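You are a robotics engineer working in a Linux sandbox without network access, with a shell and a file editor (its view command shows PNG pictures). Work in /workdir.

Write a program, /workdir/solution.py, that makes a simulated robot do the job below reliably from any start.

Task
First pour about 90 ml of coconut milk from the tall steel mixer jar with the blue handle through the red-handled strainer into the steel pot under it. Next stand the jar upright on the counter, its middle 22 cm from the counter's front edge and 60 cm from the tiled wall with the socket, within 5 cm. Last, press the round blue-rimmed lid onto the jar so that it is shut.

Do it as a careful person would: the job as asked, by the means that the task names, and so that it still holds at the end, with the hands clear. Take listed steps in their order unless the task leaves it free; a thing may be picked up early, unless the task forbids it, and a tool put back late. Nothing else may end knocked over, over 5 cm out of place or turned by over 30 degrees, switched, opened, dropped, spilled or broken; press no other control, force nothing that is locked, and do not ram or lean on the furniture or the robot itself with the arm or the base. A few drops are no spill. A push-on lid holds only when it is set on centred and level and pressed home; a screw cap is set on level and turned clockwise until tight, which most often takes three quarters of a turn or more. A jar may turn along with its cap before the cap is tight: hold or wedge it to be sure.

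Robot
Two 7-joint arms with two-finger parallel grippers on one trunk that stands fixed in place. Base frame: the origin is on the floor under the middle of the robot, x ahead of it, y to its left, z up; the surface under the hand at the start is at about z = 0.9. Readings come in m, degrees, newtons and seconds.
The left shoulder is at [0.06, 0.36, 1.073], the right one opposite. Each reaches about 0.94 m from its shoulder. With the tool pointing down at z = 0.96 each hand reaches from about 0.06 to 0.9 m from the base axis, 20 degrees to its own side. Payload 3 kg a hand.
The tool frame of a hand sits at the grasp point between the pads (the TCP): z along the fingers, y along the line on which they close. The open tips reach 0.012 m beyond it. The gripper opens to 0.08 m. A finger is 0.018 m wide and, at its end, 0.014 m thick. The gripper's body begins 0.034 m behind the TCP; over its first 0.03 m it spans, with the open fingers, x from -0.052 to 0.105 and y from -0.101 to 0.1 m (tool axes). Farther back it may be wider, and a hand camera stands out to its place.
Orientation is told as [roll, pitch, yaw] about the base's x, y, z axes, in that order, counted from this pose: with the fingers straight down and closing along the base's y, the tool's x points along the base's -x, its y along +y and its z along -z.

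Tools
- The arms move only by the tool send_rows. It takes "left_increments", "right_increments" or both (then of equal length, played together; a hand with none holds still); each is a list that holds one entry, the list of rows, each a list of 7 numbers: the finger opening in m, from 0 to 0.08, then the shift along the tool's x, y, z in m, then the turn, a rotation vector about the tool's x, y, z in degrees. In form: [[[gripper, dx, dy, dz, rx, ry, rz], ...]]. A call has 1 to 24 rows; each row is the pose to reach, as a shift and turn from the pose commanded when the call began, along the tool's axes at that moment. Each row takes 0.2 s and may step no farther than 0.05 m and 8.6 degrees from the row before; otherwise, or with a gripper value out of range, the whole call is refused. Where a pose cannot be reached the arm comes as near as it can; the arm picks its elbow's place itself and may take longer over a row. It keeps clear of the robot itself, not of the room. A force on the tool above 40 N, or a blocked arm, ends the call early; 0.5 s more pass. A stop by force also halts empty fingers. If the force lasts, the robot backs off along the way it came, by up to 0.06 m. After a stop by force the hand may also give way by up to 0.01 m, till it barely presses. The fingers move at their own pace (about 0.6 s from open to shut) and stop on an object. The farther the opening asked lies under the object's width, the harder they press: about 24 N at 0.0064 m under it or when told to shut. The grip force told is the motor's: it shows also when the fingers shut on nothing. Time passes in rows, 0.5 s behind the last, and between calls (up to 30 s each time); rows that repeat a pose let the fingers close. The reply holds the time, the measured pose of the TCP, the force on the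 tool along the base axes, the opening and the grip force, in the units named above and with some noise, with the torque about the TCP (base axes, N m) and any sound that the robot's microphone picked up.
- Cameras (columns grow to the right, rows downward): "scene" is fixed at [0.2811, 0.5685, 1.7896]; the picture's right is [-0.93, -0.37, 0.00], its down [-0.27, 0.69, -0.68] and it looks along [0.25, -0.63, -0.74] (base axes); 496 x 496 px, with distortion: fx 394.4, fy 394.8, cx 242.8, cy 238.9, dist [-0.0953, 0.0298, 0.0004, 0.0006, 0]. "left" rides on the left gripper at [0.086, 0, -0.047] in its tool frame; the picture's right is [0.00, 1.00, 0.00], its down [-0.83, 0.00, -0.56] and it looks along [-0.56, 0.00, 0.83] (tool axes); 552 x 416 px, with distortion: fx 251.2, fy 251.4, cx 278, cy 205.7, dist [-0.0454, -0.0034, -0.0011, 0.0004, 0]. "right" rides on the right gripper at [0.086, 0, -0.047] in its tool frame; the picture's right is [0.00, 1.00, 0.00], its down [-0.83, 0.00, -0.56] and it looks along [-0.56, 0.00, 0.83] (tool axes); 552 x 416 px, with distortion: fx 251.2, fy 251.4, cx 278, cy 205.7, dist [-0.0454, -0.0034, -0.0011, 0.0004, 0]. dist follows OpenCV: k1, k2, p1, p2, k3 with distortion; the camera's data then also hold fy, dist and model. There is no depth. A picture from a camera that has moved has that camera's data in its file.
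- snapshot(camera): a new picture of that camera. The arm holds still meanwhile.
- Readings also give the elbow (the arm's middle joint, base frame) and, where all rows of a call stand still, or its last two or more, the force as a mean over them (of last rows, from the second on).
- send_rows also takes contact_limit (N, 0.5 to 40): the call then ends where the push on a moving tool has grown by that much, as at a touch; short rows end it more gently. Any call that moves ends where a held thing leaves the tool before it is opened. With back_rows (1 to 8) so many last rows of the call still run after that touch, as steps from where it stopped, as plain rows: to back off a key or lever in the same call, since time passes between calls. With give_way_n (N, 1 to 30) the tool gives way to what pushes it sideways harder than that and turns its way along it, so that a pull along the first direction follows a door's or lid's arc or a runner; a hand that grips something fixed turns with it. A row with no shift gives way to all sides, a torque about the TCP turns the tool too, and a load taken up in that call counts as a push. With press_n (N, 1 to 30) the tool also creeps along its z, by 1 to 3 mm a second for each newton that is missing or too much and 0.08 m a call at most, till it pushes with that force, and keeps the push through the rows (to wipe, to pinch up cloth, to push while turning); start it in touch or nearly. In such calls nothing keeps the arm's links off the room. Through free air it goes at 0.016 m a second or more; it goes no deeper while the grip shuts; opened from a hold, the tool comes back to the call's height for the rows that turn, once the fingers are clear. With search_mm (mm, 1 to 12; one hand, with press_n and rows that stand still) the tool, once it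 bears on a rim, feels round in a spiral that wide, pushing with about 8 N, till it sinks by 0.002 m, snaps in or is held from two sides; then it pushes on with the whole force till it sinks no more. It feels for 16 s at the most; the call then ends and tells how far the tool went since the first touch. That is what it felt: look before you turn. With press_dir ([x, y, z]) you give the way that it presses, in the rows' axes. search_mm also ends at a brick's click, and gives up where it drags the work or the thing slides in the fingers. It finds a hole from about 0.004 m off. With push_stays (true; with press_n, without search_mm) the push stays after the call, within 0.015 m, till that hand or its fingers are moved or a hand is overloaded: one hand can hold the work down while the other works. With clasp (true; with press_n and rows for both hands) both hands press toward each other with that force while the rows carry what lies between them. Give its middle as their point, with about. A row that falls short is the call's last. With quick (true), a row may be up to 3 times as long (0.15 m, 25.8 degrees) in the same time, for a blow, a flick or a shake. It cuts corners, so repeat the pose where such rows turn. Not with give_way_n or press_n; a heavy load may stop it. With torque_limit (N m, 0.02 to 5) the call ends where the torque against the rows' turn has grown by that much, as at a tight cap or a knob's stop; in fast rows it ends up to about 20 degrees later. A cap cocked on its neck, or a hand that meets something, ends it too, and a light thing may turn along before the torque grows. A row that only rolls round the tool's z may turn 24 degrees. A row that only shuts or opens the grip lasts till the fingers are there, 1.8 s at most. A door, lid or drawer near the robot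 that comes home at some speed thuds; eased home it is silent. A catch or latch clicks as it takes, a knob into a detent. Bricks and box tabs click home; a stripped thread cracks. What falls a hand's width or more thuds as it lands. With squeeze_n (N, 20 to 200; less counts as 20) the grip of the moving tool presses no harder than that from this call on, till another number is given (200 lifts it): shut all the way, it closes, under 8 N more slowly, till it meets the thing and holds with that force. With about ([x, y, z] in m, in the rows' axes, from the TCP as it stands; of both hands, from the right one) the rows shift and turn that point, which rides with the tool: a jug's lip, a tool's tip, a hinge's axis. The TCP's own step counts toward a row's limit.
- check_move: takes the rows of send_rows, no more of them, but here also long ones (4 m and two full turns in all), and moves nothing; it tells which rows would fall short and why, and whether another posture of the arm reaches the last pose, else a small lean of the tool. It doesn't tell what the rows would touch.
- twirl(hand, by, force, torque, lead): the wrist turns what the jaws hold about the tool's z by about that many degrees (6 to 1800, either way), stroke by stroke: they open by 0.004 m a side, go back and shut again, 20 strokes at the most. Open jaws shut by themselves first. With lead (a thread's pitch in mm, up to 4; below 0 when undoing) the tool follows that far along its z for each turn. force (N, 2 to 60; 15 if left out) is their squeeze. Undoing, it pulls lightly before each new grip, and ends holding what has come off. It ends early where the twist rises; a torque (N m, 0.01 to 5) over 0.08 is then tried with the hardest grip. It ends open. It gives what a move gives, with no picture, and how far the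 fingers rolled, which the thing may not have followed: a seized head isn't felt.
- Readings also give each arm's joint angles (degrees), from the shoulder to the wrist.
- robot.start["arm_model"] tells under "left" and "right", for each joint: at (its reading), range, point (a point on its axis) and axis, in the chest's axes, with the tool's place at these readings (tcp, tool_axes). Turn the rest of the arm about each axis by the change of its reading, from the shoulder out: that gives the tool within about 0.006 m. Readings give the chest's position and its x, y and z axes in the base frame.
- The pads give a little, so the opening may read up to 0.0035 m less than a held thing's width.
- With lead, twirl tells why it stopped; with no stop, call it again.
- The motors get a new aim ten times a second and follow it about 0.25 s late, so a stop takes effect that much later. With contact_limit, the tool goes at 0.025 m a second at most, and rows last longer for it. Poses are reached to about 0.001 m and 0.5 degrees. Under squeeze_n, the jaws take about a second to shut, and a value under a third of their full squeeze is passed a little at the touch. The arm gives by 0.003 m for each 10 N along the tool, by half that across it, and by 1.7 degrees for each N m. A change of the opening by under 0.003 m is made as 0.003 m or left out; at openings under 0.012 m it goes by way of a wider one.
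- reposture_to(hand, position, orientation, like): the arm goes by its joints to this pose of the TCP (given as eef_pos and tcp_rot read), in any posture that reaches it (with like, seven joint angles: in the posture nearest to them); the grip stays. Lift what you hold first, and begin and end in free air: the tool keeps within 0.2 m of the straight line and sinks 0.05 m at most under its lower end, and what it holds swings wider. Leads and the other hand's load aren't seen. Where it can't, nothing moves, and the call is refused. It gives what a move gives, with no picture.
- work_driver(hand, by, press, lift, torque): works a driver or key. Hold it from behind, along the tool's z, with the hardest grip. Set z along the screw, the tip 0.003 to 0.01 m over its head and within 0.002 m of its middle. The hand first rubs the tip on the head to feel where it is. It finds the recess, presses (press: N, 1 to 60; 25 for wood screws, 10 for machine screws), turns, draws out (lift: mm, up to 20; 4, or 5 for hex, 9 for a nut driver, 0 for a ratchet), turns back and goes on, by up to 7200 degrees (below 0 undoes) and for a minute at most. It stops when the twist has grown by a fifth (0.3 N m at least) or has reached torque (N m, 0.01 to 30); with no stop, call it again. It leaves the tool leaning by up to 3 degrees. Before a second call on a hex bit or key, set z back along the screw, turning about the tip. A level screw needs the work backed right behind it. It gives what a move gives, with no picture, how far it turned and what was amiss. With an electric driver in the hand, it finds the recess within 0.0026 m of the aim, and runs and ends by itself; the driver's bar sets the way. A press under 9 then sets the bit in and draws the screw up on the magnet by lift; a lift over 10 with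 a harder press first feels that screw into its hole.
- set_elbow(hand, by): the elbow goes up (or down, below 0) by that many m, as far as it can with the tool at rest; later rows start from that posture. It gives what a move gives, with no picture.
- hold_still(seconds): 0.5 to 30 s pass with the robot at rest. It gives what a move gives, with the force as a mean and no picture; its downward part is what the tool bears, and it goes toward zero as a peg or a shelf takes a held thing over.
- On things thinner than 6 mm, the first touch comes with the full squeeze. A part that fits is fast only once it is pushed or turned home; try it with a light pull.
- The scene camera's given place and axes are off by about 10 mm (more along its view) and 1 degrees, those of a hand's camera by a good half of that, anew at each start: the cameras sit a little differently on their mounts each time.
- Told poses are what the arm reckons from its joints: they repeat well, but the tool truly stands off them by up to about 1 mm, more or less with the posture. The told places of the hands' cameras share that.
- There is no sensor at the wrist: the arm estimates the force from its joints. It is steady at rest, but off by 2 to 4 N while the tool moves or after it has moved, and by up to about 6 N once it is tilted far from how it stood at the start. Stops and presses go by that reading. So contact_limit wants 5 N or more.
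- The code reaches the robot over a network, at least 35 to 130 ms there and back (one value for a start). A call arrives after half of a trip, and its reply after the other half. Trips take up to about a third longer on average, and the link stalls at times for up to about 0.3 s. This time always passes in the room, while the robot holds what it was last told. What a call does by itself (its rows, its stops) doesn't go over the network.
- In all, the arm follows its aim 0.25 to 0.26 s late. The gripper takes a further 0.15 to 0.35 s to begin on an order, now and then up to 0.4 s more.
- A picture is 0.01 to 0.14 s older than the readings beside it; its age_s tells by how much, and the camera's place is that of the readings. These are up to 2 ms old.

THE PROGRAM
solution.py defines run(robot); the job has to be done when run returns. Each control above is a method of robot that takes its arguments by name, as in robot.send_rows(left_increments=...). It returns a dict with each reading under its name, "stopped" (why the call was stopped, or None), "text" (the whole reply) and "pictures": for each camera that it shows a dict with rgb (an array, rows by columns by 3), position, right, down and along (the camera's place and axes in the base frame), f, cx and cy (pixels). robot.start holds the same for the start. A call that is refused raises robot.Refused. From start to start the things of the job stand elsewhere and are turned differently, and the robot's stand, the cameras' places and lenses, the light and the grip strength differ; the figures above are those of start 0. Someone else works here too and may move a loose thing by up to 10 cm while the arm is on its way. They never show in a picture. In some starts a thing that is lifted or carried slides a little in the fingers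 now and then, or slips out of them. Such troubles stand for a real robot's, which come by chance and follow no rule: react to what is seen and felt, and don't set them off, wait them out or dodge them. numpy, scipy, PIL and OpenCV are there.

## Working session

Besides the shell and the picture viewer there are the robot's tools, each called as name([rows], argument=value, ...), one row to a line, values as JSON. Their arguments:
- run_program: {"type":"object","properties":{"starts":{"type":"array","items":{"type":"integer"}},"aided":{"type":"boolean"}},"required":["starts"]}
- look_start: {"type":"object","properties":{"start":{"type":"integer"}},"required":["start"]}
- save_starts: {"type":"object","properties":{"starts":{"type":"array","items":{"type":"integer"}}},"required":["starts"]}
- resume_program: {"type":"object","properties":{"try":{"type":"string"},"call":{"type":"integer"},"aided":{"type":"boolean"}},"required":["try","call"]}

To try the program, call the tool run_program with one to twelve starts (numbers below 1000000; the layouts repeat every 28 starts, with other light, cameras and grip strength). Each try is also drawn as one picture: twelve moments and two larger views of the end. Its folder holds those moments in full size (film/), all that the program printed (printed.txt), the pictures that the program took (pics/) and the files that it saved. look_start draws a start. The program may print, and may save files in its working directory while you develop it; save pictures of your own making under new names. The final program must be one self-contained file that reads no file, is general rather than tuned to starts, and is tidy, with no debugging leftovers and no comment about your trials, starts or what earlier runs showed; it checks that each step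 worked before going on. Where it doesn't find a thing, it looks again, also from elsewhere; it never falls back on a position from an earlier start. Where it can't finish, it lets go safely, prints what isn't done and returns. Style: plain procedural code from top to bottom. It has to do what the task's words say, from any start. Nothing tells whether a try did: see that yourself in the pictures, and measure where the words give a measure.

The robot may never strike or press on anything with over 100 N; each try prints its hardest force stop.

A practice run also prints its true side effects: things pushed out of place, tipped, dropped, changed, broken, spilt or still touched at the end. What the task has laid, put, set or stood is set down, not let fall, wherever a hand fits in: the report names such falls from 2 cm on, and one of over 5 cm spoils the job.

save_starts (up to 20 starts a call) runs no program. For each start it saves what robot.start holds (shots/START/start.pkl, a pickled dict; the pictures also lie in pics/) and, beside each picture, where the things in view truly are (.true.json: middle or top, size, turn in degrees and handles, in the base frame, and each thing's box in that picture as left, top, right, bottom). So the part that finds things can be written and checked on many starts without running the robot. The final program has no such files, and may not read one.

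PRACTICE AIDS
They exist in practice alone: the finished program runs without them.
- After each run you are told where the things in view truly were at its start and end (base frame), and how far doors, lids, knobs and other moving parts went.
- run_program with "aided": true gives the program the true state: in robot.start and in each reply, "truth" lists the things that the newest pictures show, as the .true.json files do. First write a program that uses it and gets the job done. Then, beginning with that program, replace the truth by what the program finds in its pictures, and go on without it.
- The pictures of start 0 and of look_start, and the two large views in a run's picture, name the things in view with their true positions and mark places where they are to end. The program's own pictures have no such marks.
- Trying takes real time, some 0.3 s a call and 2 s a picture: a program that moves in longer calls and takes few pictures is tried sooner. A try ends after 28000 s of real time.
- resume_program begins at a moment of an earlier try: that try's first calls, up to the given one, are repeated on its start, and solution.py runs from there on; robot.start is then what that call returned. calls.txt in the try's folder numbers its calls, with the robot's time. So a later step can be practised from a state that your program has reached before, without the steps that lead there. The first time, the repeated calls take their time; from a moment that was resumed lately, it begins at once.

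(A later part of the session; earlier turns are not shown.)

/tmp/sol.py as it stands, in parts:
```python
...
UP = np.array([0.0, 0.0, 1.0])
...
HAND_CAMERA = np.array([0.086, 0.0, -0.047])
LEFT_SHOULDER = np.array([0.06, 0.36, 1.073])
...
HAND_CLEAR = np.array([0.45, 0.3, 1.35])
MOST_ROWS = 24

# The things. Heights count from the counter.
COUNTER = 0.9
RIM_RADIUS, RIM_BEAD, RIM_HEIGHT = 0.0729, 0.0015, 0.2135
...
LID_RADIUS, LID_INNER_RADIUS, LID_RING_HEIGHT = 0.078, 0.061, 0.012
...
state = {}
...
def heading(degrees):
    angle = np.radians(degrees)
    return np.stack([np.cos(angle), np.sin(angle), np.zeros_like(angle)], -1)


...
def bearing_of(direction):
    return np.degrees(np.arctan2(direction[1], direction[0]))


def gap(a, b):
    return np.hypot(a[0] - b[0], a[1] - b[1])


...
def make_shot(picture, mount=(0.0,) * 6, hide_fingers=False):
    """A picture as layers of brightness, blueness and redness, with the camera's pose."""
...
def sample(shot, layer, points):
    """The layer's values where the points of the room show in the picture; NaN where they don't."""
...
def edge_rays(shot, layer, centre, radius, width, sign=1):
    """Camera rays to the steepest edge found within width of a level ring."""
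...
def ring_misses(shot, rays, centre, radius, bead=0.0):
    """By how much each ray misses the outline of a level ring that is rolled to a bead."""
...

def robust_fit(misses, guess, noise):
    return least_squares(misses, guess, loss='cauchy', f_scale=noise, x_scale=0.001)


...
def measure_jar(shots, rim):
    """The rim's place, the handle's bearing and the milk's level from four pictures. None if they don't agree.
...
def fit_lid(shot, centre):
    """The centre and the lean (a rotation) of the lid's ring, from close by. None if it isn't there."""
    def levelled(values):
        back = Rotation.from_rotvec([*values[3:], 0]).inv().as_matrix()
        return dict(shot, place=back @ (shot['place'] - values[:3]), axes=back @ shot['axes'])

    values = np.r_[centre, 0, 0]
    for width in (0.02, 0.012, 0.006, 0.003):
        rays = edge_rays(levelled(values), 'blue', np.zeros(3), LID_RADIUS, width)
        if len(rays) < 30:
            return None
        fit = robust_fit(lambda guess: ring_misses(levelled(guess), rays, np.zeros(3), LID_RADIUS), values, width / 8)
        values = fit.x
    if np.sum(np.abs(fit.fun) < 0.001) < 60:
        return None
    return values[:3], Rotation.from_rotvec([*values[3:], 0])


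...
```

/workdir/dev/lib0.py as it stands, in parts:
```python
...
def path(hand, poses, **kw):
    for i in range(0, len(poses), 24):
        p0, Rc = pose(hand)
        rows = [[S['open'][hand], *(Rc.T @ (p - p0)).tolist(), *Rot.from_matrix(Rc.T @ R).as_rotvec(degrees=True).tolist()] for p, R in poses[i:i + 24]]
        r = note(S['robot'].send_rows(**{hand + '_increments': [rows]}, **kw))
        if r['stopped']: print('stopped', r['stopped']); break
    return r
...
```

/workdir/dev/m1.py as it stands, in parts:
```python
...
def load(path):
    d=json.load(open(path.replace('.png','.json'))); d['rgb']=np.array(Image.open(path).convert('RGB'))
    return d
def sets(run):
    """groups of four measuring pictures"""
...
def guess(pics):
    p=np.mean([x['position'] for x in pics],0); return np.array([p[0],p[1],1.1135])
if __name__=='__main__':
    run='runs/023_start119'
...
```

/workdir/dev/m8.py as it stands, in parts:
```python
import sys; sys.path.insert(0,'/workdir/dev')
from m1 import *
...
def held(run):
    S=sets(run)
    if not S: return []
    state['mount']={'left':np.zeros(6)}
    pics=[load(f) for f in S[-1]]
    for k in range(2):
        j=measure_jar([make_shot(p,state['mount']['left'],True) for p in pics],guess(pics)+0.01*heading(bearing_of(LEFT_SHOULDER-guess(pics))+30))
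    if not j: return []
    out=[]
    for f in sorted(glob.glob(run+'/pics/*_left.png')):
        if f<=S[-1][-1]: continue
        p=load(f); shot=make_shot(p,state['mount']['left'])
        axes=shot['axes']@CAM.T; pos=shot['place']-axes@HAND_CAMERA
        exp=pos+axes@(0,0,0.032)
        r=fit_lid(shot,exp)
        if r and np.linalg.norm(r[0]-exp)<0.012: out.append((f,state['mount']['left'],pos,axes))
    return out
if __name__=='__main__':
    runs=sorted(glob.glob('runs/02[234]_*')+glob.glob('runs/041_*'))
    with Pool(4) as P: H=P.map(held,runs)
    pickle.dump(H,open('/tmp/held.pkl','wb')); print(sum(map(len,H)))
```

```bash
cd /workdir && cat > dev/m9.py <<'E'
import sys; sys.path.insert(0,'/workdir/dev')
from m1 import *
import pickle
from multiprocessing import Pool
H=pickle.load(open('/tmp/held.pkl','rb'))
def fit(shot, centre, widths, inner=False):
    def levelled(values):
        back = Rotation.from_rotvec([*values[3:], 0]).inv().as_matrix()
        return dict(shot, place=back @ (shot['place'] - values[:3]), axes=back @ shot['axes'])
    values = np.r_[centre, 0, 0]
    for width in widths:
        rays = edge_rays(levelled(values), 'blue', np.zeros(3), LID_RADIUS, width)
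        if len(rays) < 30: return np.r_[centre,0,0],0,0
        f = robust_fit(lambda guess: ring_misses(levelled(guess), rays, np.zeros(3), LID_RADIUS), values, width / 8)
        values = f.x
    return values, np.sum(np.abs(f.fun)<0.001), np.sum(np.abs(f.fun)<0.0003)
SCH=[(0.02,0.012,0.006,0.003),(0.006,0.003),(0.02,0.012,0.006,0.003,0.003,0.003),(0.004,0.003)]
def one(run):
    out=[]
    for f,mount,pos,axes in run:
        shot=make_shot(load(f),mount); exp=pos+axes@(0,0,0.032); row=[]
        for w in SCH:
            v,n1,n3=fit(shot,exp,w)
            lean=Rotation.from_rotvec([*v[3:],0])
            level=np.degrees(np.arccos(np.clip(-(lean.apply([0,0,1]))@axes[:,2],-1,1)))
            row.append((np.hypot(*(axes.T@(v[:3]-pos))[:2])*1000,level,n1,n3))
        out.append((f,pos[2],row))
    return out
if __name__=='__main__':
    with Pool(2) as P: R=P.map(one,H)
    pickle.dump(R,open('/tmp/heldfit.pkl','wb'))
    A=np.array([r[2] for run in R for r in run])
    for k in range(len(SCH)):
        print(SCH[k],'lean>2.8:',np.sum(A[:,k,1]>2.8),'off>3:',np.sum(A[:,k,0]>3),'pcts',np.round(np.percentile(A[:,k,1],[50,90,99]),1))
    for run in R:
        for f,z,row in run:
            if max(r[1] for r in row)>2.8: print(f[5:],'%.3f'%z,' | '.join('%.1f %.1f %d %d'%r for r in row))
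E
time python dev/m9.py | head -70
```

```text
(0.02, 0.012, 0.006, 0.003) lean>2.8: 115 off>3: 51 pcts [ 1.1  5.6 13.7]
(0.006, 0.003) lean>2.8: 76 off>3: 43 pcts [ 1.1  4.5 18.3]
(0.02, 0.012, 0.006, 0.003, 0.003, 0.003) lean>2.8: 111 off>3: 53 pcts [ 1.1  5.5 13.6]
(0.004, 0.003) lean>2.8: 72 off>3: 35 pcts [ 1.   4.3 18.1]
022_start13/pics/183_left.png 1.284 5.3 4.0 79 35 | 5.8 10.3 65 29 | 5.5 4.4 66 27 | 4.1 15.1 61 25
022_start15/pics/201_left.png 1.352 8.6 15.3 65 30 | 11.7 22.2 74 29 | 8.5 15.1 68 29 | 1.6 14.5 65 34
022_start15/pics/210_left.png 0.986 4.8 8.0 70 29 | 2.1 2.0 72 33 | 4.8 7.7 61 25 | 2.0 1.6 69 27
022_start15/pics/235_left.png 1.285 9.5 13.1 63 30 | 5.3 11.7 75 33 | 8.6 12.2 61 33 | 2.8 10.6 68 23
022_start2/pics/158_left.png 0.987 2.7 2.1 71 29 | 1.9 2.9 65 34 | 2.7 2.2 65 27 | 0.7 1.2 69 27
022_start21/pics/153_left.png 0.987 2.1 1.8 75 29 | 5.7 2.9 71 32 | 1.9 1.8 60 28 | 3.7 2.2 72 32
022_start5/pics/197_left.png 1.352 1.0 6.0 68 33 | 4.5 14.3 57 24 | 1.1 5.9 71 31 | 2.4 14.1 65 22
022_start5/pics/201_left.png 1.277 4.2 2.3 74 31 | 5.5 20.2 75 29 | 4.5 2.6 70 29 | 5.7 19.1 73 24
022_start5/pics/207_left.png 0.986 2.6 8.1 69 24 | 3.3 2.6 69 29 | 3.0 9.2 67 28 | 3.0 1.5 69 27
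023_start102/pics/164_left.png 0.986 2.1 8.2 69 31 | 1.1 1.9 68 29 | 1.7 8.5 64 30 | 1.4 1.1 67 24
023_start107/pics/050_left.png 1.181 5.8 4.5 72 23 | 1.0 0.8 51 23 | 4.0 3.6 74 31 | 0.8 0.8 54 23
023_start107/pics/073_left.png 1.372 10.7 6.0 65 29 | 1.9 1.7 58 30 | 10.3 5.8 62 28 | 1.4 1.4 55 25
023_start108/pics/156_left.png 0.987 1.4 7.6 80 33 | 1.1 0.9 77 34 | 1.1 7.1 85 32 | 1.1 1.3 72 28
023_start11/pics/155_left.png 0.986 9.1 9.8 60 21 | 5.6 5.2 62 23 | 10.0 8.9 62 23 | 3.1 3.4 68 21
023_start11/pics/180_left.png 1.285 5.5 0.4 62 33 | 1.3 10.7 67 24 | 5.9 0.3 76 27 | 1.3 13.5 77 27
023_start111/pics/160_left.png 0.986 9.4 9.3 74 31 | 5.7 2.5 67 26 | 9.8 9.1 70 37 | 3.6 1.4 69 31
023_start112/pics/333_left.png 1.352 5.2 4.6 67 26 | 3.9 14.9 75 26 | 5.4 4.0 67 31 | 6.2 16.6 69 26
023_start113/pics/201_left.png 1.353 5.2 10.1 69 28 | 7.6 18.8 75 26 | 4.5 10.5 74 27 | 2.6 14.1 66 30
023_start113/pics/210_left.png 0.987 4.9 7.4 62 24 | 0.7 0.5 69 22 | 4.9 6.8 74 29 | 1.2 0.8 76 23
023_start115/pics/321_left.png 1.170 0.3 3.9 89 68 | 0.4 0.8 111 82 | 0.3 0.8 119 77 | 0.4 0.8 112 79
023_start118/pics/150_left.png 1.352 8.0 13.8 74 28 | 3.1 18.4 80 27 | 7.2 13.7 61 27 | 3.1 18.3 72 32
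023_start119/pics/203_left.png 1.352 5.5 10.4 74 35 | 3.4 16.1 77 29 | 5.5 10.3 75 31 | 3.3 15.1 73 26
023_start119/pics/213_left.png 0.987 2.4 11.8 67 24 | 2.4 1.6 66 24 | 2.4 11.7 72 23 | 2.2 1.3 67 30
023_start119/pics/228_left.png 1.170 0.5 3.4 95 58 | 0.6 0.0 122 100 | 0.6 3.5 95 54 | 0.6 0.0 122 101
023_start120/pics/179_left.png 1.170 2.0 5.5 97 62 | 1.6 1.4 113 80 | 2.0 5.5 97 59 | 1.6 1.4 113 81
024_start10020/pics/160_left.png 0.987 3.0 4.6 66 25 | 1.3 2.4 63 26 | 2.1 3.2 67 26 | 2.1 1.1 62 28
024_start1018/pics/149_left.png 1.352 8.8 18.2 63 31 | 4.0 14.7 76 29 | 9.2 18.2 68 31 | 4.4 17.7 72 32
024_start1018/pics/155_left.png 1.200 9.6 4.0 67 26 | 3.4 2.1 64 33 | 9.0 4.0 60 25 | 2.9 1.5 63 27
024_start1018/pics/159_left.png 0.987 2.0 2.3 64 25 | 1.2 2.0 63 23 | 3.3 2.9 61 26 | 1.3 1.9 68 29
024_start1018/pics/171_left.png 1.202 1.9 7.2 85 61 | 2.7 3.8 86 55 | 1.9 6.9 86 62 | 0.6 2.0 80 49
024_start1018/pics/174_left.png 1.171 2.3 4.3 114 100 | 2.3 7.2 81 61 | 2.3 4.3 114 100 | 2.8 6.4 86 49
024_start11003/pics/144_left.png 1.353 2.0 5.8 70 27 | 7.4 18.1 63 32 | 2.7 6.3 75 33 | 0.8 14.2 55 25
024_start11003/pics/147_left.png 1.276 3.5 6.9 73 30 | 6.4 18.2 65 26 | 3.3 6.8 72 26 | 4.4 18.9 67 25
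024_start11003/pics/151_left.png 1.200 7.0 4.1 72 27 | 4.5 3.7 57 23 | 7.2 4.1 68 25 | 1.6 1.3 57 26
024_start11003/pics/154_left.png 0.986 6.0 5.3 62 29 | 4.6 2.7 76 37 | 6.4 5.6 67 32 | 4.7 2.8 80 32
024_start11003/pics/179_left.png 1.284 7.3 8.6 67 28 | 1.5 14.3 61 29 | 6.0 8.2 65 30 | 2.3 12.5 61 25
024_start12009/pics/189_left.png 1.285 3.9 4.7 61 29 | 4.1 17.6 66 30 | 3.6 4.5 65 27 | 4.2 18.3 65 30
024_start2023/pics/208_left.png 0.986 5.1 6.1 66 25 | 6.6 3.2 61 23 | 5.5 6.8 56 27 | 0.8 1.0 57 25
024_start2023/pics/233_left.png 1.284 5.8 9.7 63 25 | 1.4 11.9 57 23 | 5.2 10.3 63 28 | 1.9 12.1 71 31
024_start3024/pics/144_left.png 1.352 7.9 18.4 76 33 | 5.5 14.5 64 31 | 7.5 18.4 80 32 | 5.5 16.4 58 28
024_start3024/pics/154_left.png 0.987 3.8 5.5 73 28 | 1.7 0.9 69 26 | 2.1 4.6 74 35 | 1.6 0.9 69 24
024_start3024/pics/160_left.png 0.973 0.1 5.7 92 49 | 0.6 0.6 122 103 | 0.1 5.5 86 51 | 0.6 0.8 103 94
024_start3024/pics/163_left.png 1.203 0.3 1.0 120 101 | 0.8 6.3 95 55 | 0.3 1.1 122 99 | 0.7 6.3 94 54
024_start3024/pics/167_left.png 1.204 2.3 5.1 120 109 | 2.7 2.8 87 52 | 2.3 5.1 120 110 | 3.8 4.9 87 50
024_start3024/pics/170_left.png 1.175 3.2 4.9 92 70 | 3.2 4.9 92 71 | 3.2 4.9 93 68 | 3.2 4.8 94 68
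024_start3024/pics/177_left.png 1.155 2.8 4.8 108 85 | 2.8 5.1 102 93 | 2.8 4.9 108 91 | 3.3 6.0 90 64
024_start3024/pics/180_left.png 1.162 2.6 5.0 114 83 | 3.3 5.8 90 65 | 2.6 5.0 113 81 | 3.1 4.4 85 60
024_start3024/pics/187_left.png 1.155 2.6 4.6 111 78 | 2.6 5.0 100 92 | 2.7 4.6 107 77 | 3.0 4.8 94 79
024_start3024/pics/190_left.png 1.162 3.3 5.6 92 67 | 3.3 5.5 92 64 | 3.3 5.6 90 64 | 3.3 5.9 93 65
024_start3024/pics/197_left.png 1.155 2.3 4.9 112 86 | 2.5 4.5 102 93 | 2.3 4.9 112 86 | 2.8 4.2 90 76
024_start3024/pics/200_left.png 1.162 3.1 5.7 86 62 | 2.5 4.5 103 85 | 3.0 5.6 86 66 | 2.8 4.8 88 76
024_start3024/pics/203_left.png 1.158 2.4 4.8 107 90 | 3.3 5.8 93 58 | 2.4 4.7 104 91 | 2.9 4.4 90 76
024_start3024/pics/206_left.png 1.173 3.2 5.3 86 65 | 3.2 5.1 89 67 | 3.2 5.2 87 68 | 3.1 5.0 90 69
024_start4027/pics/166_left.png 1.201 1.1 3.4 115 81 | 1.4 1.9 122 57 | 1.1 3.5 114 82 | 1.4 1.9 122 56
024_start4027/pics/169_left.png 1.203 2.0 4.5 126 78 | 2.1 5.3 115 87 | 2.0 4.5 126 77 | 1.8 4.6 125 76
024_start4027/pics/172_left.png 1.174 2.2 4.8 121 90 | 2.2 4.9 120 85 | 2.2 4.8 119 87 | 2.3 5.2 117 84
024_start5001/pics/157_left.png 0.987 4.2 13.4 73 24 | 2.4 1.4 71 28 | 3.8 12.8 77 35 | 1.8 1.0 73 35
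024_start6006/pics/144_left.png 1.352 3.3 5.8 68 27 | 5.3 13.4 60 30 | 3.6 6.0 66 28 | 1.8 15.7 51 19
024_start6006/pics/151_left.png 1.199 11.1 4.1 70 25 | 5.9 2.9 61 21 | 11.3 4.5 60 25 | 2.5 2.0 60 25
024_start7008/pics/143_left.png 1.352 7.0 16.1 62 34 | 8.6 25.0 64 27 | 7.3 16.0 71 35 | 5.7 21.9 61 31
024_start7008/pics/153_left.png 0.987 7.5 10.9 66 31 | 4.2 2.5 68 28 | 6.8 11.1 76 30 | 3.8 2.5 67 27
024_start7008/pics/169_left.png 1.169 1.2 5.1 96 64 | 0.9 0.9 112 86 | 1.2 5.3 93 63 | 0.9 0.9 110 87
024_start7008/pics/176_left.png 1.149 1.7 3.2 112 99 | 1.8 3.1 114 101 | 1.8 3.2 112 98 | 1.8 3.1 114 99
024_start7008/pics/179_left.png 1.155 2.2 4.0 113 100 | 2.2 4.0 112 101 | 2.2 4.0 112 101 | 2.2 4.0 112 101
024_start7008/pics/186_left.png 1.151 1.9 3.4 111 99 | 1.9 3.4 111 99 | 1.9 3.4 111 98 | 1.9 3.4 111 100
024_start7008/pics/189_left.png 1.155 1.9 3.5 113 102 | 1.9 3.5 112 100 | 1.9 3.5 111 100 | 1.9 3.5 112 101
real	0m33.952s
user	1m5.015s
sys	0m1.089s
```

```bash
cd /workdir && cat > dev/m10.py <<'E'
import sys; sys.path.insert(0,'/workdir/dev')
from m1 import *
import pickle
from multiprocessing import Pool
H=pickle.load(open('/tmp/held.pkl','rb'))
def lev(shot,values):
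    back = Rotation.from_rotvec([*values[3:], 0]).inv().as_matrix()
    return dict(shot, place=back @ (shot['place'] - values[:3]), axes=back @ shot['axes'])
def step(shot,values):
    a,b=(sample(lev(shot,values),'blue',(LID_RADIUS+by)*heading(np.arange(0.,360,2))) for by in (-0.002,0.002))
    return np.sum(a-b>0.15)
def fit(shot, values, widths, div=8):
    for width in widths:
        rays = edge_rays(lev(shot,values), 'blue', np.zeros(3), LID_RADIUS, width)
        if len(rays) < 30: return values,0,0
        f = robust_fit(lambda guess: ring_misses(lev(shot,guess), rays, np.zeros(3), LID_RADIUS), values, width / div)
        values = f.x
    return values, np.sum(np.abs(f.fun)<0.0003), step(shot,values)
def mask(shot):
    s=dict(shot); b=s['blue'].copy(); b[int(s['lens']['cy'])+70:]=np.nan; s['blue']=b; return s
def one(run):
    out=[]
    for f,mount,pos,axes in run:
        shot=make_shot(load(f),mount); exp=pos+axes@(0,0,0.032); row=[]
        v0=np.r_[exp,0,0]
        if max(fit(shot,v0,(0.02,0.012,0.006,0.003))[2],0)<50: continue
        W=(0.02,0.012,0.006,0.003)
        for s,w,d in ((shot,W,8),(mask(shot),W,8),(shot,W,30),(mask(shot),W,30),(mask(shot),(0.012,0.006,0.003),20),(mask(shot),(0.006,0.003),10)):
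            v,n3,st=fit(s,v0,w,d)
            lean=Rotation.from_rotvec([*v[3:],0]); n=axes.T@lean.apply([0,0,1])
            row.append((*(axes.T@(v[:3]-pos)*1000),*np.degrees(n[:2]),n3,st))
        out.append((f,pos[2],row))
    return out
if __name__=='__main__':
    with Pool(2) as P: R=P.map(one,H)
    pickle.dump(R,open('/tmp/heldfit.pkl','wb'))
    A=np.array([r[2] for run in R for r in run]); print(A.shape)
    ref=A[np.arange(len(A)),A[:,:,5].argmax(1)]
    for k in range(A.shape[1]):
        d=np.hypot(*(A[:,k,3:5]-ref[:,3:5]).T)
        print(k,'astray',np.sum(d>1.5),'lean>2.8',np.sum(np.hypot(*A[:,k,3:5].T)>2.8),'n3 pct',np.percentile(A[:,k,5],[0,2,10,50]),'step',np.percentile(A[:,k,6],[0,2,10,50]))
E
time python dev/m10.py
```

```text
(368, 6, 7)
0 astray 52 lean>2.8 64 n3 pct [48.   54.34 60.   79.  ] step [ 91.    98.34 107.7  120.  ]
1 astray 192 lean>2.8 178 n3 pct [29.   32.34 39.   70.  ] step [61.   68.68 74.   85.  ]
2 astray 26 lean>2.8 40 n3 pct [55. 64. 67. 81.] step [ 86. 104. 112. 120.]
3 astray 124 lean>2.8 125 n3 pct [45. 55. 59. 70.] step [64.   70.34 77.   85.  ]
4 astray 145 lean>2.8 127 n3 pct [48. 55. 60. 71.] step [64. 70. 78. 85.]
5 astray 170 lean>2.8 139 n3 pct [45.   55.68 60.7  72.  ] step [65.   70.02 77.7  85.  ]
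real	0m53.227s
user	1m43.043s
sys	0m1.476s
```

```bash
cd /workdir && cat > dev/m11.py <<'E'
import sys; sys.path.insert(0,'/workdir/dev')
from m10 import *
R=pickle.load(open('/tmp/heldfit.pkl','rb'))
info={f:(m,p,a) for run in H for f,m,p,a in run}
good=[]
for run in R:
    for f,z,row in run:
        r=max(row,key=lambda r:r[5])
        if r[5]>=95 and np.hypot(*r[3:5])<1.2: good.append(f)
print(len(good))
out=[]
for f in good[::3]:
    mount,pos,axes=info[f]; shot=make_shot(load(f),mount)
    v,n,st=fit(shot,np.r_[pos+axes@(0,0,0.032),0,0],(0.004,0.003,0.002),10)
    s=lev(shot,v); g=np.array([0.061,0.002,0,0])
    for w in (0.006,0.003):
        rays=edge_rays(s,'blue',np.r_[g[2:],g[1]],g[0],w,-1)
        ft=robust_fit(lambda q: ring_misses(s,rays,np.r_[0,0,q[1]],q[0]),g[:2],w/12); g=np.r_[ft.x,0,0]
    out.append((*(1000*g[:2]),np.sum(np.abs(ft.fun)<0.0003),len(rays)))
out=np.array(out); print(np.round(np.percentile(out,[5,25,50,75,95],axis=0),2))
E
time python dev/m11.py
```

```text
52
[[ 62.86   0.83  29.7  114.85]
 [ 63.41   1.2   48.5  118.5 ]
 [ 63.63   1.54  63.5  125.  ]
 [ 63.76   2.09  69.75 127.  ]
 [ 63.99   3.03  74.15 127.15]]
real	0m1.772s
user	0m1.820s
sys	0m0.130s
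```

```bash
cd /workdir && cat > dev/m12.py <<'E'
import sys; sys.path.insert(0,'/workdir/dev')
from m10 import *
EDGES=((np.zeros(3),LID_RADIUS,1),(0.0015*UP,0.0636,-1))
def fit2(shot, values, widths, div):
    for width in widths:
        rays=[edge_rays(lev(shot,values),'blue',c,r,width,s) for c,r,s in EDGES]
        if len(rays[0])<30: return values,0,0
        def miss(g):
            s=lev(shot,g)
            return np.concatenate([ring_misses(s,ry,c,r) for ry,(c,r,_) in zip(rays,EDGES)])
        f=robust_fit(miss,values,width/div); values=f.x
    return values,np.sum(np.abs(f.fun)<0.0004),step(shot,values)
def one(run):
    out=[]
    for f,mount,pos,axes in run:
        shot=make_shot(load(f),mount); exp=pos+axes@(0,0,0.032); row=[]
        v0=np.r_[exp,0,0]
        if f not in TRUE: continue
        W=(0.02,0.012,0.006,0.003)
        for w,d in ((W,8),(W,16),(W,30),((0.012,0.006,0.003),12),((0.02,0.008,0.004,0.003),20)):
            v,n3,st=fit2(shot,v0,w,d)
            lean=Rotation.from_rotvec([*v[3:],0]); n=axes.T@lean.apply([0,0,1])
            row.append((*(axes.T@(v[:3]-pos)*1000),*np.degrees(n[:2]),n3,st))
        out.append((f,pos[2],row))
    return out
TRUE={r[0] for run in pickle.load(open('/tmp/heldfit.pkl','rb')) for r in run}
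if __name__=='__main__':
    with Pool(2) as P: R=P.map(one,H)
    pickle.dump(R,open('/tmp/heldfit2.pkl','wb'))
    A=np.array([r[2] for run in R for r in run]); print(A.shape)
    ref=A[np.arange(len(A)),A[:,:,5].argmax(1)]
    for k in range(A.shape[1]):
        d=np.hypot(*(A[:,k,3:5]-ref[:,3:5]).T)
        print(k,'astray',np.sum(d>1.5),'lean>2.8',np.sum(np.hypot(*A[:,k,3:5].T)>2.8),'n pct',np.percentile(A[:,k,5],[0,2,10,50]),'step',np.percentile(A[:,k,6],[0,2,10,50]))
    for run in R:
        if run: print(run[0][0].split('/')[1],' '.join('%.1f/%.1f'%(r[2][1][3],r[2][1][4]) for r in run[:14]))
E
time python dev/m12.py
```

```text
(368, 5, 7)
0 astray 136 lean>2.8 129 n pct [ 80.   96.  103.7 150. ] step [ 72.    84.34  92.   110.  ]
1 astray 55 lean>2.8 60 n pct [ 94.   101.68 127.   152.5 ] step [ 84.  88. 100. 116.]
2 astray 19 lean>2.8 38 n pct [108.   119.68 130.   152.  ] step [ 85.    96.34 105.   117.  ]
3 astray 23 lean>2.8 39 n pct [114.   121.68 133.7  155.5 ] step [ 84.  96. 105. 117.]
4 astray 25 lean>2.8 44 n pct [101. 116. 130. 153.] step [ 83.    95.34 104.   117.  ]
022_start13 1.0/0.2 0.2/0.3 0.2/0.4 0.4/0.2
022_start15 0.6/0.0 1.3/0.1 0.6/0.0 0.1/0.4
022_start17 0.3/0.4 0.5/0.8 -0.1/0.7 0.5/0.2
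022_start2 0.4/0.2 2.5/1.7 3.0/-0.3 2.3/-0.6
022_start21 0.5/0.5 0.3/0.6 0.2/0.5 0.3/0.7
022_start25 0.4/0.0 -0.4/0.3 -0.2/0.4 0.1/0.5
022_start5 0.3/0.3 -0.0/0.5 -0.0/0.7 0.6/0.2
023_start102 0.2/0.1 0.6/0.2 0.3/0.1 0.4/0.1
023_start108 0.2/-0.7 0.1/-0.3 0.1/-0.2 0.3/-0.7
023_start11 -0.2/-0.0 -0.1/-0.0 -0.4/0.5 -0.4/0.4
023_start111 0.3/0.3 0.3/0.6 -0.0/0.7 0.0/0.7
023_start112 0.6/-0.3 0.1/0.1 -0.0/0.3 0.4/-0.3
023_start113 0.3/-0.0 0.1/0.3 0.0/0.5 0.5/0.1
023_start115 0.5/0.2 0.4/0.6 -0.1/0.5 0.6/0.1
023_start118 0.3/0.1 0.1/0.3 -0.1/0.4 0.3/-0.1
023_start119 0.8/-0.4 -0.1/-0.0 3.1/-0.9 0.4/-0.5
023_start120 0.2/0.2 5.2/0.4 2.2/-0.7 5.2/0.3
023_start124 0.0/0.3 0.4/0.2 -0.4/0.4 -0.1/0.0 -0.6/0.4 1.1/0.3
024_start10020 0.3/-0.2 0.3/-0.0 2.2/-0.8 2.1/-0.8
024_start1018 0.3/0.3 0.4/0.5 3.8/4.0 0.4/4.1
024_start11003 0.8/-0.4 0.6/-0.0 0.5/0.0 0.6/-0.0
024_start12009 0.5/-0.3 0.6/0.1 0.4/0.2 0.4/0.2
024_start2023 0.5/0.1 0.3/0.4 0.1/0.5 0.1/0.4
024_start3024 -0.1/0.3 0.7/0.3 0.8/5.0 0.4/4.9 2.6/4.4 2.5/4.3 1.5/4.7 1.5/4.6 0.9/4.6 1.0/4.6 1.3/4.6 1.4/4.6
024_start4027 0.3/-0.0 2.6/1.5 1.1/3.8 1.2/3.8
024_start5001 1.1/-0.2 0.6/-0.2 0.3/-0.3 0.9/-0.4
024_start6006 0.1/-0.3 0.2/0.0 -0.3/-0.1 0.1/-0.3
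024_start7008 0.2/0.2 5.2/0.4 0.1/0.1 4.2/0.4 3.0/-1.3 3.7/-1.5 3.3/-1.4 3.3/-1.4 2.2/-1.2 0.3/-0.7 -1.1/0.2 0.3/-0.4 -0.6/0.2 0.6/-0.3
024_start9014 0.2/-0.2 0.6/0.3 -0.3/-3.4 5.7/-4.0 3.1/-3.4 3.4/-3.3 2.9/-3.0 2.9/-2.9 2.0/-2.5 2.1/-2.5 1.1/-1.5 0.3/-1.0 -0.8/0.5 -0.3/0.5
041_start200 0.9/0.0 0.3/-0.9 0.2/-2.4 3.9/-2.9 3.7/-2.8 3.3/-3.1 2.4/-1.3 3.8/-0.6 3.3/-0.9
041_start203 0.2/0.4 -0.0/0.5 -0.1/0.8 -0.2/0.7 -0.3/0.7 -0.2/0.8 -0.3/0.6 0.5/0.4 0.5/0.5 0.5/0.5 -0.1/0.5 0.1/0.6 0.1/0.6 0.1/0.6
041_start205 0.5/0.3 0.6/0.5 0.3/0.7 0.6/0.3 0.2/0.6 0.6/0.3 -0.5/0.7 -0.3/0.6 -0.3/0.7
041_start208 0.6/0.2 1.5/0.8 3.2/-0.1 0.3/-0.0 0.1/-0.1 4.5/-0.0 -0.8/0.1 0.7/0.1 0.9/0.1
041_start7008 -0.1/-0.1 0.3/0.4 -0.1/-0.2 5.5/-0.2 0.2/-0.2 0.1/-0.2 2.2/-1.8 3.4/-2.0 3.3/-1.9
041_start9014 0.5/0.0 -0.1/0.3 -0.2/0.3 0.2/-0.1 0.7/0.0 0.3/-0.2 3.0/-1.0 3.6/-1.0 3.8/-0.8
real	0m55.692s
user	1m44.154s
sys	0m1.048s
```

```bash
cd /workdir && cat > dev/m13.py <<'E'
import sys; sys.path.insert(0,'/workdir/dev')
from m10 import *
EDGES=((np.zeros(3),LID_RADIUS,1),(0.0015*UP,0.0636,-1))
def fit2(shot, values, widths, scale, edges=EDGES, loss='cauchy'):
    for width in widths:
        rays=[edge_rays(lev(shot,values),'blue',c,r,width,s) for c,r,s in edges]
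        if len(rays[0])<30: return values
        def miss(g):
            s=lev(shot,g)
            return np.concatenate([ring_misses(s,ry,c,r) for ry,(c,r,_) in zip(rays,edges)])
        values=least_squares(miss,values,loss=loss,f_scale=scale or width/20,x_scale=0.001).x
    return values
def count(shot,v):
    s=lev(shot,v)
    return [np.sum(np.abs(ring_misses(s,edge_rays(s,'blue',c,r,0.003,sg),c,r))<0.0004) for c,r,sg in EDGES]
TRUE={r[0] for run in pickle.load(open('/tmp/heldfit.pkl','rb')) for r in run}
def one(run):
    out=[]
    for f,mount,pos,axes in run:
        if f not in TRUE: continue
        shot=make_shot(load(f),mount); exp=pos+axes@(0,0,0.032); row=[]
        v0=np.r_[exp,0,0]
        W=(0.02,0.012,0.006,0.003); N=(0.008,0.004,0.003)
        cands=[(v0,W,0.0004,EDGES[:1]),(v0,N,0.0004,EDGES[:1]),(v0,W,0.0004,EDGES),(v0,N,0.0004,EDGES),(v0,(0.012,0.008,0.004,0.003),0.0004,EDGES)]
        for a in range(4):
            w=np.radians(4)*heading(90.0*a+45); cands.append((np.r_[pos+Rotation.from_rotvec(w).apply(exp-pos),w[:2]],(0.006,0.003,0.003),0.0004,EDGES))
        for c in cands:
            v=fit2(shot,*c)
            lean=Rotation.from_rotvec([*v[3:],0]); n=axes.T@lean.apply([0,0,1])
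            row.append((*(axes.T@(v[:3]-pos)*1000),*np.degrees(n[:2]),*count(shot,v)))
        out.append((f,pos[2],row))
    return out
if __name__=='__main__':
    with Pool(2) as P: R=P.map(one,H)
    pickle.dump(R,open('/tmp/heldfit3.pkl','wb'))
    A=np.array([r[2] for run in R for r in run]); print(A.shape); I=np.arange(len(A))
    S=A[:,:,5]+A[:,:,6]; ref=A[I,S.argmax(1)]
    for ks in [(k,) for k in range(5)]+[(0,1),(2,3),(3,4),(3,5,6,7,8)]:
        ks=np.array(ks); B=A[I,ks[S[:,ks].argmax(1)]]
        d=np.hypot(*(B[:,3:5]-ref[:,3:5]).T)
        print(ks,'astray',np.sum(d>1.5),np.sum(d>2.5),'lean>2.8',np.sum(np.hypot(*B[:,3:5].T)>2.8))
    k=0
    for run in R:
        if run and np.hypot(*ref[k:k+len(run),3:5].T).max()>1.5: print(run[0][0].split('/')[1],' '.join('%.1f/%.1f(%.1f,%.1f)'%(*r[3:5],*r[:2]) for r in ref[k:k+len(run)][:7]))
        k+=len(run)
E
time python dev/m13.py
```

```text
(368, 9, 7)
[0] astray 10 2 lean>2.8 36
[1] astray 12 6 lean>2.8 37
[2] astray 6 3 lean>2.8 38
[3] astray 11 7 lean>2.8 40
[4] astray 8 5 lean>2.8 40
[0 1] astray 9 2 lean>2.8 36
[2 3] astray 4 2 lean>2.8 37
[3 4] astray 6 3 lean>2.8 37
[3 5 6 7 8] astray 1 0 lean>2.8 34
024_start1018 0.3/0.3(0.2,-0.1) 0.1/0.5(0.1,-0.4) 2.2/3.4(0.2,-2.7) 0.4/4.1(0.2,-2.6)
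024_start3024 -0.1/0.3(-0.6,0.4) 0.7/0.4(-0.6,0.2) 0.8/5.0(-0.9,-2.1) 0.3/4.9(-0.9,-2.2) 2.3/4.3(-2.0,-1.9) 2.4/4.3(-2.1,-1.9) 1.7/4.5(-1.6,-1.9)
024_start4027 0.4/-0.1(0.2,0.1) 2.0/0.9(-0.1,0.0) 1.7/3.9(-0.5,-2.4) 1.2/3.8(-0.5,-2.4)
024_start7008 0.2/0.1(0.4,0.1) 0.3/0.4(0.2,-0.0) -0.1/0.3(0.3,0.3) -0.1/0.5(0.3,0.4) 3.1/-1.4(-1.0,1.0) 3.9/-1.5(-1.5,1.1) 3.2/-1.4(-1.1,1.1)
024_start9014 0.2/-0.3(-0.8,0.6) 0.4/0.0(-0.9,0.3) -0.3/-3.4(-0.7,2.6) -0.3/-3.4(-0.7,2.7) 3.1/-3.4(-2.0,2.3) 3.4/-3.3(-2.3,2.3) 2.9/-3.0(-1.9,2.1)
041_start200 0.8/0.0(-0.0,-0.1) 0.6/-0.9(-0.1,0.2) 0.1/-2.6(-0.1,2.0) 0.1/-2.7(-0.1,2.0) 1.0/-3.0(-0.1,1.8) 0.2/-2.6(-0.1,1.9) -0.9/-0.8(0.5,0.7)
041_start7008 -0.0/-0.1(0.6,0.1) 0.3/0.1(0.6,-0.1) -0.2/-0.1(0.7,0.2) -0.3/0.2(0.7,0.2) -0.3/0.2(0.7,0.3) -0.4/-0.1(0.7,0.3) 2.5/-1.9(-0.5,1.0)
041_start9014 0.7/-0.0(-0.7,0.1) 0.4/0.4(-1.0,-0.0) -0.1/0.5(-0.6,0.3) -0.2/0.2(-0.7,0.1) 0.7/0.0(-0.8,0.1) 0.1/-0.1(-0.7,0.0) 3.0/-1.1(-1.6,0.4)
real	1m25.708s
user	2m43.213s
sys	0m1.000s
```

```bash
cd /workdir && cat > dev/m14.py <<'E'
import sys; sys.path.insert(0,'/workdir/dev')
from m10 import *
def fit3(shot, centre):
    values=np.r_[centre,0,0]
    for width in (0.02,0.012,0.006,0.003):
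        rays=edge_rays(lev(shot,values),'blue',np.zeros(3),LID_RADIUS,width)
        if len(rays)<30: return values,0,0,0
        f=robust_fit(lambda g: ring_misses(lev(shot,g),rays,np.zeros(3),LID_RADIUS),values,0.0004); values=f.x
    return values,np.sum(np.abs(f.fun)<0.001),np.sum(np.abs(f.fun)<0.0004),step(shot,values)
def one(run):
    if not run: return []
    d=run[0][0].rsplit('/pics',1)[0]; mount=run[0][1]; out=[]; rng=np.random.default_rng(1)
    files=[f for f in sorted(glob.glob(d+'/pics/*_left.png')) if f>sets(d)[-1][-1]]
    for f in files:
        shot=make_shot(load(f),mount,True)
        axes=shot['axes']@CAM.T; pos=shot['place']-axes@HAND_CAMERA
        if axes[2,2]<-0.999 and (abs(pos[2]-1.2)<0.0012 or abs(pos[2]-0.987)<0.002) and len(out)<2:
            lid=np.r_[pos[:2],0.912]; v,*c=fit3(shot,lid); row=[(pos[2],*(1000*(v[:3]-lid)),*c)]
            for by in (0.012,0.02,0.03,0.06,0.1):
                g=lid+by*heading(rng.uniform(0,360)); v,*c=fit3(shot,g); row.append((pos[2],*(1000*(v[:3]-lid)),*c))
            out.append(row)
    return out
CAM=np.array([[0,1,0],[-0.8284,0,-0.5601],[-0.5601,0,0.8284]]).T
if __name__=='__main__':
    with Pool(2) as P: R=P.map(one,H)
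    A=np.array([r for run in R for r in run]); print(A.shape)
    for hi in (True,False):
        B=A[(A[:,0,0]>1.1)==hi]
        for k in range(6):
            ok=np.hypot(B[:,k,1],B[:,k,2])<6
            print('high' if hi else 'low',k,'found',ok.sum(),'of',len(ok),'true min',B[ok,k,4:].min(0) if ok.any() else None,'junk max',B[~ok,k,4:].max(0) if (~ok).any() else None)
        print('z spread',np.round(np.percentile(B[:,0,3],[0,10,50,90,100]),1))
E
time python dev/m14.py
```

```text
(69, 6, 7)
high 0 found 34 of 34 true min [180. 164. 169.] junk max None
high 1 found 34 of 34 true min [180. 164. 169.] junk max None
high 2 found 34 of 34 true min [180. 164. 169.] junk max None
high 3 found 33 of 34 true min [180. 164. 169.] junk max [65. 65.  1.]
high 4 found 0 of 34 true min None junk max [68. 42. 15.]
high 5 found 0 of 34 true min None junk max [51. 31.  1.]
z spread [ 6.5  7.1  8.   9.5 10.1]
low 0 found 35 of 35 true min [145. 121. 140.] junk max None
low 1 found 35 of 35 true min [ 95.  64. 102.] junk max None
low 2 found 35 of 35 true min [145. 121. 140.] junk max None
low 3 found 34 of 35 true min [81. 57. 91.] junk max [56. 28. 38.]
low 4 found 0 of 35 true min None junk max [66. 40. 14.]
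low 5 found 0 of 35 true min None junk max [60. 33. 26.]
z spread [-0.6 -0.2  0.3  0.7  1.6]
real	0m20.282s
user	0m37.211s
sys	0m1.357s
```

```bash
cd /workdir && python - <<'E'
def sub(path, old, new):
    s=open(path).read(); assert s.count(old)==1,(path,old,s.count(old)); open(path,'w').write(s.replace(old,new))
sub('dev/job2.py', '''        fit = robust_fit(lambda guess: ring_misses(levelled(guess), rays, np.zeros(3), LID_RADIUS), values, width / 8)
        values = fit.x
    if np.sum(np.abs(fit.fun) < 0.001) < 60:
        return None
''', '''        values = robust_fit(lambda guess: ring_misses(levelled(guess), rays, np.zeros(3), LID_RADIUS), values, 0.0004).x
    outwards = heading(np.arange(0.0, 360.0, 2.0))
    inside, outside = (sample(levelled(values), 'blue', (LID_RADIUS + by) * outwards) for by in (-0.002, 0.002))
    if np.sum(inside - outside > 0.15) < 60:
        return None
''')
E
cat dev/core.py dev/job.py dev/job2.py > /tmp/sol.py
cat > dev/m15.py <<'E'
import sys; sys.path.insert(0,'/workdir/dev')
from m1 import *
from multiprocessing import Pool
CAM=np.array([[0,1,0],[-0.8284,0,-0.5601],[-0.5601,0,0.8284]]).T
def fr(shot, rim):
    for width in (0.012, 0.006, 0.003):
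        rays = edge_rays(shot, 'light', rim, RIM_RADIUS + RIM_BEAD, width)
        if len(rays) < 30: return rim, 0, 0, 0
        fit = robust_fit(lambda guess: ring_misses(shot, rays, guess, RIM_RADIUS, RIM_BEAD), rim, width / 8)
        rim = fit.x
    return rim, np.sum(np.abs(fit.fun) < 0.001), np.sum(np.abs(fit.fun) < 0.0004), len(rays)
def one(run):
    S=sets(run); out=[]; rng=np.random.default_rng(len(run)+int(run.split('start')[1]))
    files=sorted(glob.glob(run+'/pics/*_left.png'))
    state['mount']={'left':np.zeros(6)}
    for s in S[:-1]:
        pics=[load(f) for f in s]
        for k in range(2):
            j=measure_jar([make_shot(p,state['mount']['left'],True) for p in pics],guess(pics)+0.01*heading(bearing_of(LEFT_SHOULDER-guess(pics))+30))
        if not j: continue
        for f in files:
            if f<=s[-1]: continue
            shot=make_shot(load(f),state['mount']['left'],True); axes=shot['axes']@CAM.T; pos=shot['place']-axes@HAND_CAMERA
            if axes[2,2]<-0.999 and abs(pos[2]-1.183)<0.003:
                row=[]
                for by in (0,0.008,0.015,0.025,0.04,0.07,0.1):
                    g=j['rim']+by*heading(rng.uniform(0,360)); r,*c=fr(shot,g); row.append((1000*gap(r,g),1000*(r[2]-g[2]),*c))
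                out.append(row); break
    return out
if __name__=='__main__':
    with Pool(2) as P: R=P.map(one,sorted(glob.glob('runs/02[234]_*')+glob.glob('runs/041_*')))
    A=np.array([r for run in R for r in run]); print(A.shape)
    print('true',np.round(np.percentile(A[:,0],[0,5,50,95,100],axis=0),1))
    for k in range(1,7):
        ok=(A[:,k,0]<5)&(A[:,k,2]>=45); print(k,'passed',ok.sum(),np.round(A[ok,k],1).tolist())
E
time python dev/m15.py
```

```text
(56, 7, 5)
true [[  0.   -3.5  56.   34.   80. ]
 [  0.3  -2.9  58.5  39.   84. ]
 [  0.7  -0.5  87.   76.   96. ]
 [  3.5   0.9 109.5  97.  119.5]
 [  3.8   4.2 126.  104.  140. ]]
1 passed 0 []
2 passed 2 [[2.1, -7.3, 51.0, 26.0, 113.0], [1.9, 5.7, 46.0, 20.0, 98.0]]
3 passed 3 [[5.0, -3.7, 54.0, 25.0, 137.0], [3.1, -7.5, 48.0, 21.0, 108.0], [1.7, -5.2, 61.0, 27.0, 123.0]]
4 passed 3 [[4.8, -7.1, 54.0, 29.0, 129.0], [3.0, -3.0, 59.0, 28.0, 144.0], [1.1, -1.8, 47.0, 21.0, 135.0]]
5 passed 1 [[2.3, -5.0, 58.0, 27.0, 136.0]]
6 passed 3 [[4.2, -2.8, 49.0, 26.0, 126.0], [2.9, 8.3, 52.0, 26.0, 113.0], [3.8, -6.0, 60.0, 27.0, 137.0]]
real	0m40.292s
user	1m14.991s
sys	0m0.986s
```

```bash
cd /workdir && sed -i 's#rim, width / 8)#rim, 0.0004)#; s#ok=(A\[:,k,0\]<5)&(A\[:,k,2\]>=45)#ok=(A[:,k,0]<5)\&(A[:,k,3]>=30)#' dev/m15.py && time python dev/m15.py
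```

```text
(56, 7, 5)
true [[  0.   -3.7  63.   55.   82. ]
 [  0.2  -2.2  73.2  59.8  84. ]
 [  0.6  -0.5  88.   76.5  96.5]
 [  1.6   0.4 109.5  97.  119. ]
 [  3.3   1.  126.  104.  140. ]]
1 passed 0 []
2 passed 0 []
3 passed 1 [[2.1, 0.5, 57.0, 31.0, 128.0]]
4 passed 1 [[2.9, -9.5, 50.0, 35.0, 126.0]]
5 passed 1 [[2.1, 3.8, 58.0, 31.0, 134.0]]
6 passed 0 []
real	0m47.979s
user	1m27.572s
sys	0m0.937s
```

```bash
cd /workdir && cp /tmp/sol.py /tmp/sol_before.py && python - <<'E'
def sub(path, old, new):
    s=open(path).read(); assert s.count(old)==1,(path,old,s.count(old)); open(path,'w').write(s.replace(old,new))
sub('dev/core.py', '''def robust_fit(misses, guess, noise):''', '''def robust_fit(misses, guess, noise=EDGE_NOISE):''')
sub('dev/core.py', '''RIM_RADIUS, RIM_BEAD), rim, width / 8)
        rim = fit.x
    return rim, np.sum(np.abs(fit.fun) < 0.001)''', '''RIM_RADIUS, RIM_BEAD), rim)
        rim = fit.x
    return rim, np.sum(np.abs(fit.fun) < EDGE_NOISE)''')
sub('dev/core.py', "MOST_ROWS = 24\n", "MOST_ROWS = 24\nEDGE_NOISE = 0.0004\n")
sub('dev/job2.py', "LID_RADIUS), values, 0.0004).x", "LID_RADIUS), values).x")
E
cat dev/core.py dev/job.py dev/job2.py > /tmp/sol.py
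cat > dev/m16.py <<'E'
import sys; sys.path.insert(0,'/workdir/dev')
from m1 import *
import sol, sol_before
from multiprocessing import Pool
def one(run):
    out=[]
    for mod in (sol_before,sol):
        mod.state['mount']={'left':np.zeros(6)}; row=[]
        for s in sets(run):
            pics=[load(f) for f in s]
            g=guess(pics)+0.01*heading(bearing_of(LEFT_SHOULDER-guess(pics))+30)
            j=mod.measure_jar([make_shot(p,mod.state['mount']['left'],True) for p in pics],g)
            row.append(j['level']*1000 if j else np.nan)
        out.append(row)
    return out
if __name__=='__main__':
    with Pool(2) as P: R=P.map(one,sorted(glob.glob('runs/02[34]_*')+glob.glob('runs/041_*')))
    a=np.concatenate([r[0] for r in R]); b=np.concatenate([r[1] for r in R])
    print(len(a),np.isnan(a).sum(),np.isnan(b).sum(),np.round(np.nanpercentile(np.abs(a-b),[50,90,100]),3), [(round(x,1),round(y,1)) for x,y in zip(a,b) if abs(x-y)>0.15])
E
time python dev/m16.py
```

```text
76 0 0 [0.014 0.227 0.991] [(np.float64(58.1), np.float64(58.3)), (np.float64(50.6), np.float64(50.8)), (np.float64(59.4), np.float64(59.6)), (np.float64(56.8), np.float64(57.1)), (np.float64(47.0), np.float64(47.3)), (np.float64(50.6), np.float64(51.1)), (np.float64(56.6), np.float64(56.9)), (np.float64(59.5), np.float64(58.5)), (np.float64(50.0), np.float64(50.9)), (np.float64(58.4), np.float64(58.7))]
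real	1m1.887s
user	1m52.137s
sys	0m2.126s
```

```bash
cd /workdir && cat >> dev/m16.py <<'E'
    for run,r in zip(sorted(glob.glob('runs/02[34]_*')+glob.glob('runs/041_*')),R):
        if np.abs(np.subtract(*r)).max(initial=0)>0.15: print(run,np.round(r[0],1),np.round(r[1],1))
E
python dev/m16.py | tail -n +2
```

```text
runs/023_start108 [58.1 50.6] [58.3 50.8]
runs/023_start115 [59.4 59.1 59.3 59.4 50. ] [59.4 59.1 59.3 59.6 49.9]
runs/023_start119 [57.  56.8 47. ] [57.  57.1 47.3]
runs/023_start120 [59.8 50.6] [59.8 51.1]
runs/024_start1018 [56.6 46.9] [56.9 46.9]
runs/024_start3024 [59.5 50. ] [58.5 50.9]
runs/041_start200 [58.6 58.9 58.4 50.7] [58.6 58.9 58.7 50.7]
```

```bash
cd /workdir && cat > dev/m17.py <<'E'
import sys; sys.path.insert(0,'/workdir/dev')
from m1 import *
import sol, sol_before
for run in ('runs/024_start3024','runs/023_start120','runs/023_start119','runs/023_start108'):
  for mod in (sol_before,sol):
    mod.state['mount']={'left':np.zeros(6)}
    inner=mod.fit_rim
    def fr(shot,rim,inner=inner):
        r=inner(shot,rim); print(np.round(1000*(r[0]-rim),1),r[1],end=' '); return r
    mod.fit_rim=fr
    for s in sets(run):
        pics=[load(f) for f in s]
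        g=guess(pics)+0.01*heading(bearing_of(LEFT_SHOULDER-guess(pics))+30)
        j=mod.measure_jar([make_shot(p,mod.state['mount']['left'],True) for p in pics],g); print(run[5:],mod.__name__,round(j['level']*1000,2))
    mod.fit_rim=inner
E
python dev/m17.py
```

```text
[-0.6  0.3 -2.7] 84 [-0.1  0.1 -0.1] 93 [ 0.1  0.3 -0. ] 57 [-0.4  0.1  0.8] 86 024_start3024 sol_before 59.49
[ 0.   0.1 -0.1] 87 [-0.5  2.9 -2.5] 73 [-0.  -0.   0.3] 83 [-0.1  0.1  0.4] 96 024_start3024 sol_before 50.03
[ 0.1 -0.1 -0.3] 60 [-0.   0.1 -0.1] 99 [ 0.1  0.3 -0. ] 55 [-0.4  0.1  0.8] 81 024_start3024 sol 58.5
[ 0.   0.1 -0.1] 87 [ 0.  -0.  -0.2] 92 [-0.  -0.   0.3] 77 [-0.1  0.2  0.4] 90 024_start3024 sol 50.87
[ 0.1 -0.2 -0.1] 122 [-0.   0.1  0. ] 136 [ 0.1  0.1 -0.2] 116 [-0.1 -0.2 -0. ] 107 023_start120 sol_before 59.79
[-0.  -0.2 -0.2] 134 [-0.6  2.9 -2.6] 101 [ 0.1  0.1 -0.1] 131 [-0.  -0.1  0.1] 134 023_start120 sol_before 50.59
[ 0.1 -0.2 -0.1] 113 [-0.   0.1  0. ] 131 [ 0.1  0.1 -0.2] 110 [-0.1 -0.2 -0. ] 96 023_start120 sol 59.8
[-0.  -0.2 -0.2] 121 [ 0.1  0.1 -0. ] 133 [ 0.1  0.1 -0.1] 126 [-0.  -0.1  0.1] 127 023_start120 sol 51.15
[-0.1 -0.   0. ] 87 [ 0.1  0.  -0. ] 127 [-0.1  0.1  0.1] 101 [ 1.1 -1.4 -1.5] 86 023_start119 sol_before 57.03
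[ 0.  -0.2 -0.1] 122 [-0.8  3.  -2.7] 102 [-0.1 -0.   0. ] 102 [0.1 0.  0. ] 89 023_start119 sol_before 56.78
[-0.  -0.1  0. ] 105 [-0.5  2.9 -2.5] 98 [-0.1 -0.   0. ] 129 [0.1 0.  0. ] 108 023_start119 sol_before 47.04
[-0.1 -0.   0. ] 81 [ 0.1  0.  -0. ] 122 [-0.1  0.1  0.1] 96 [ 1.1 -1.4 -1.5] 36 023_start119 sol 57.02
[ 0.  -0.2 -0.1] 111 [ 0.   0.2 -0. ] 109 [-0.1 -0.   0. ] 96 [0.1 0.  0. ] 88 023_start119 sol 57.06
[-0.  -0.1  0. ] 101 [0.  0.  0.1] 117 [-0.1 -0.   0. ] 124 [ 0.1  0.  -0. ] 91 023_start119 sol 47.29
[ 0.1  0.  -0.1] 102 [ 1.   2.  -2.2] 57 [0.2 0.1 0. ] 85 [-0.2  0.  -0. ] 91 023_start108 sol_before 58.1
[-0.  -0.   0.1] 103 [-0.6  2.9 -2.3] 74 [ 0.  0. -0.] 112 [-0.  -0.  -0.2] 113 023_start108 sol_before 50.59
[ 0.1  0.  -0.1] 93 [-0.1 -0.  -0.1] 101 [0.2 0.1 0. ] 78 [-0.2 -0.  -0. ] 85 023_start108 sol 58.31
[-0.  -0.   0.1] 94 [-0.   0.1  0. ] 104 [ 0.  0. -0.] 106 [-0.  -0.  -0.2] 97 023_start108 sol 50.84
```

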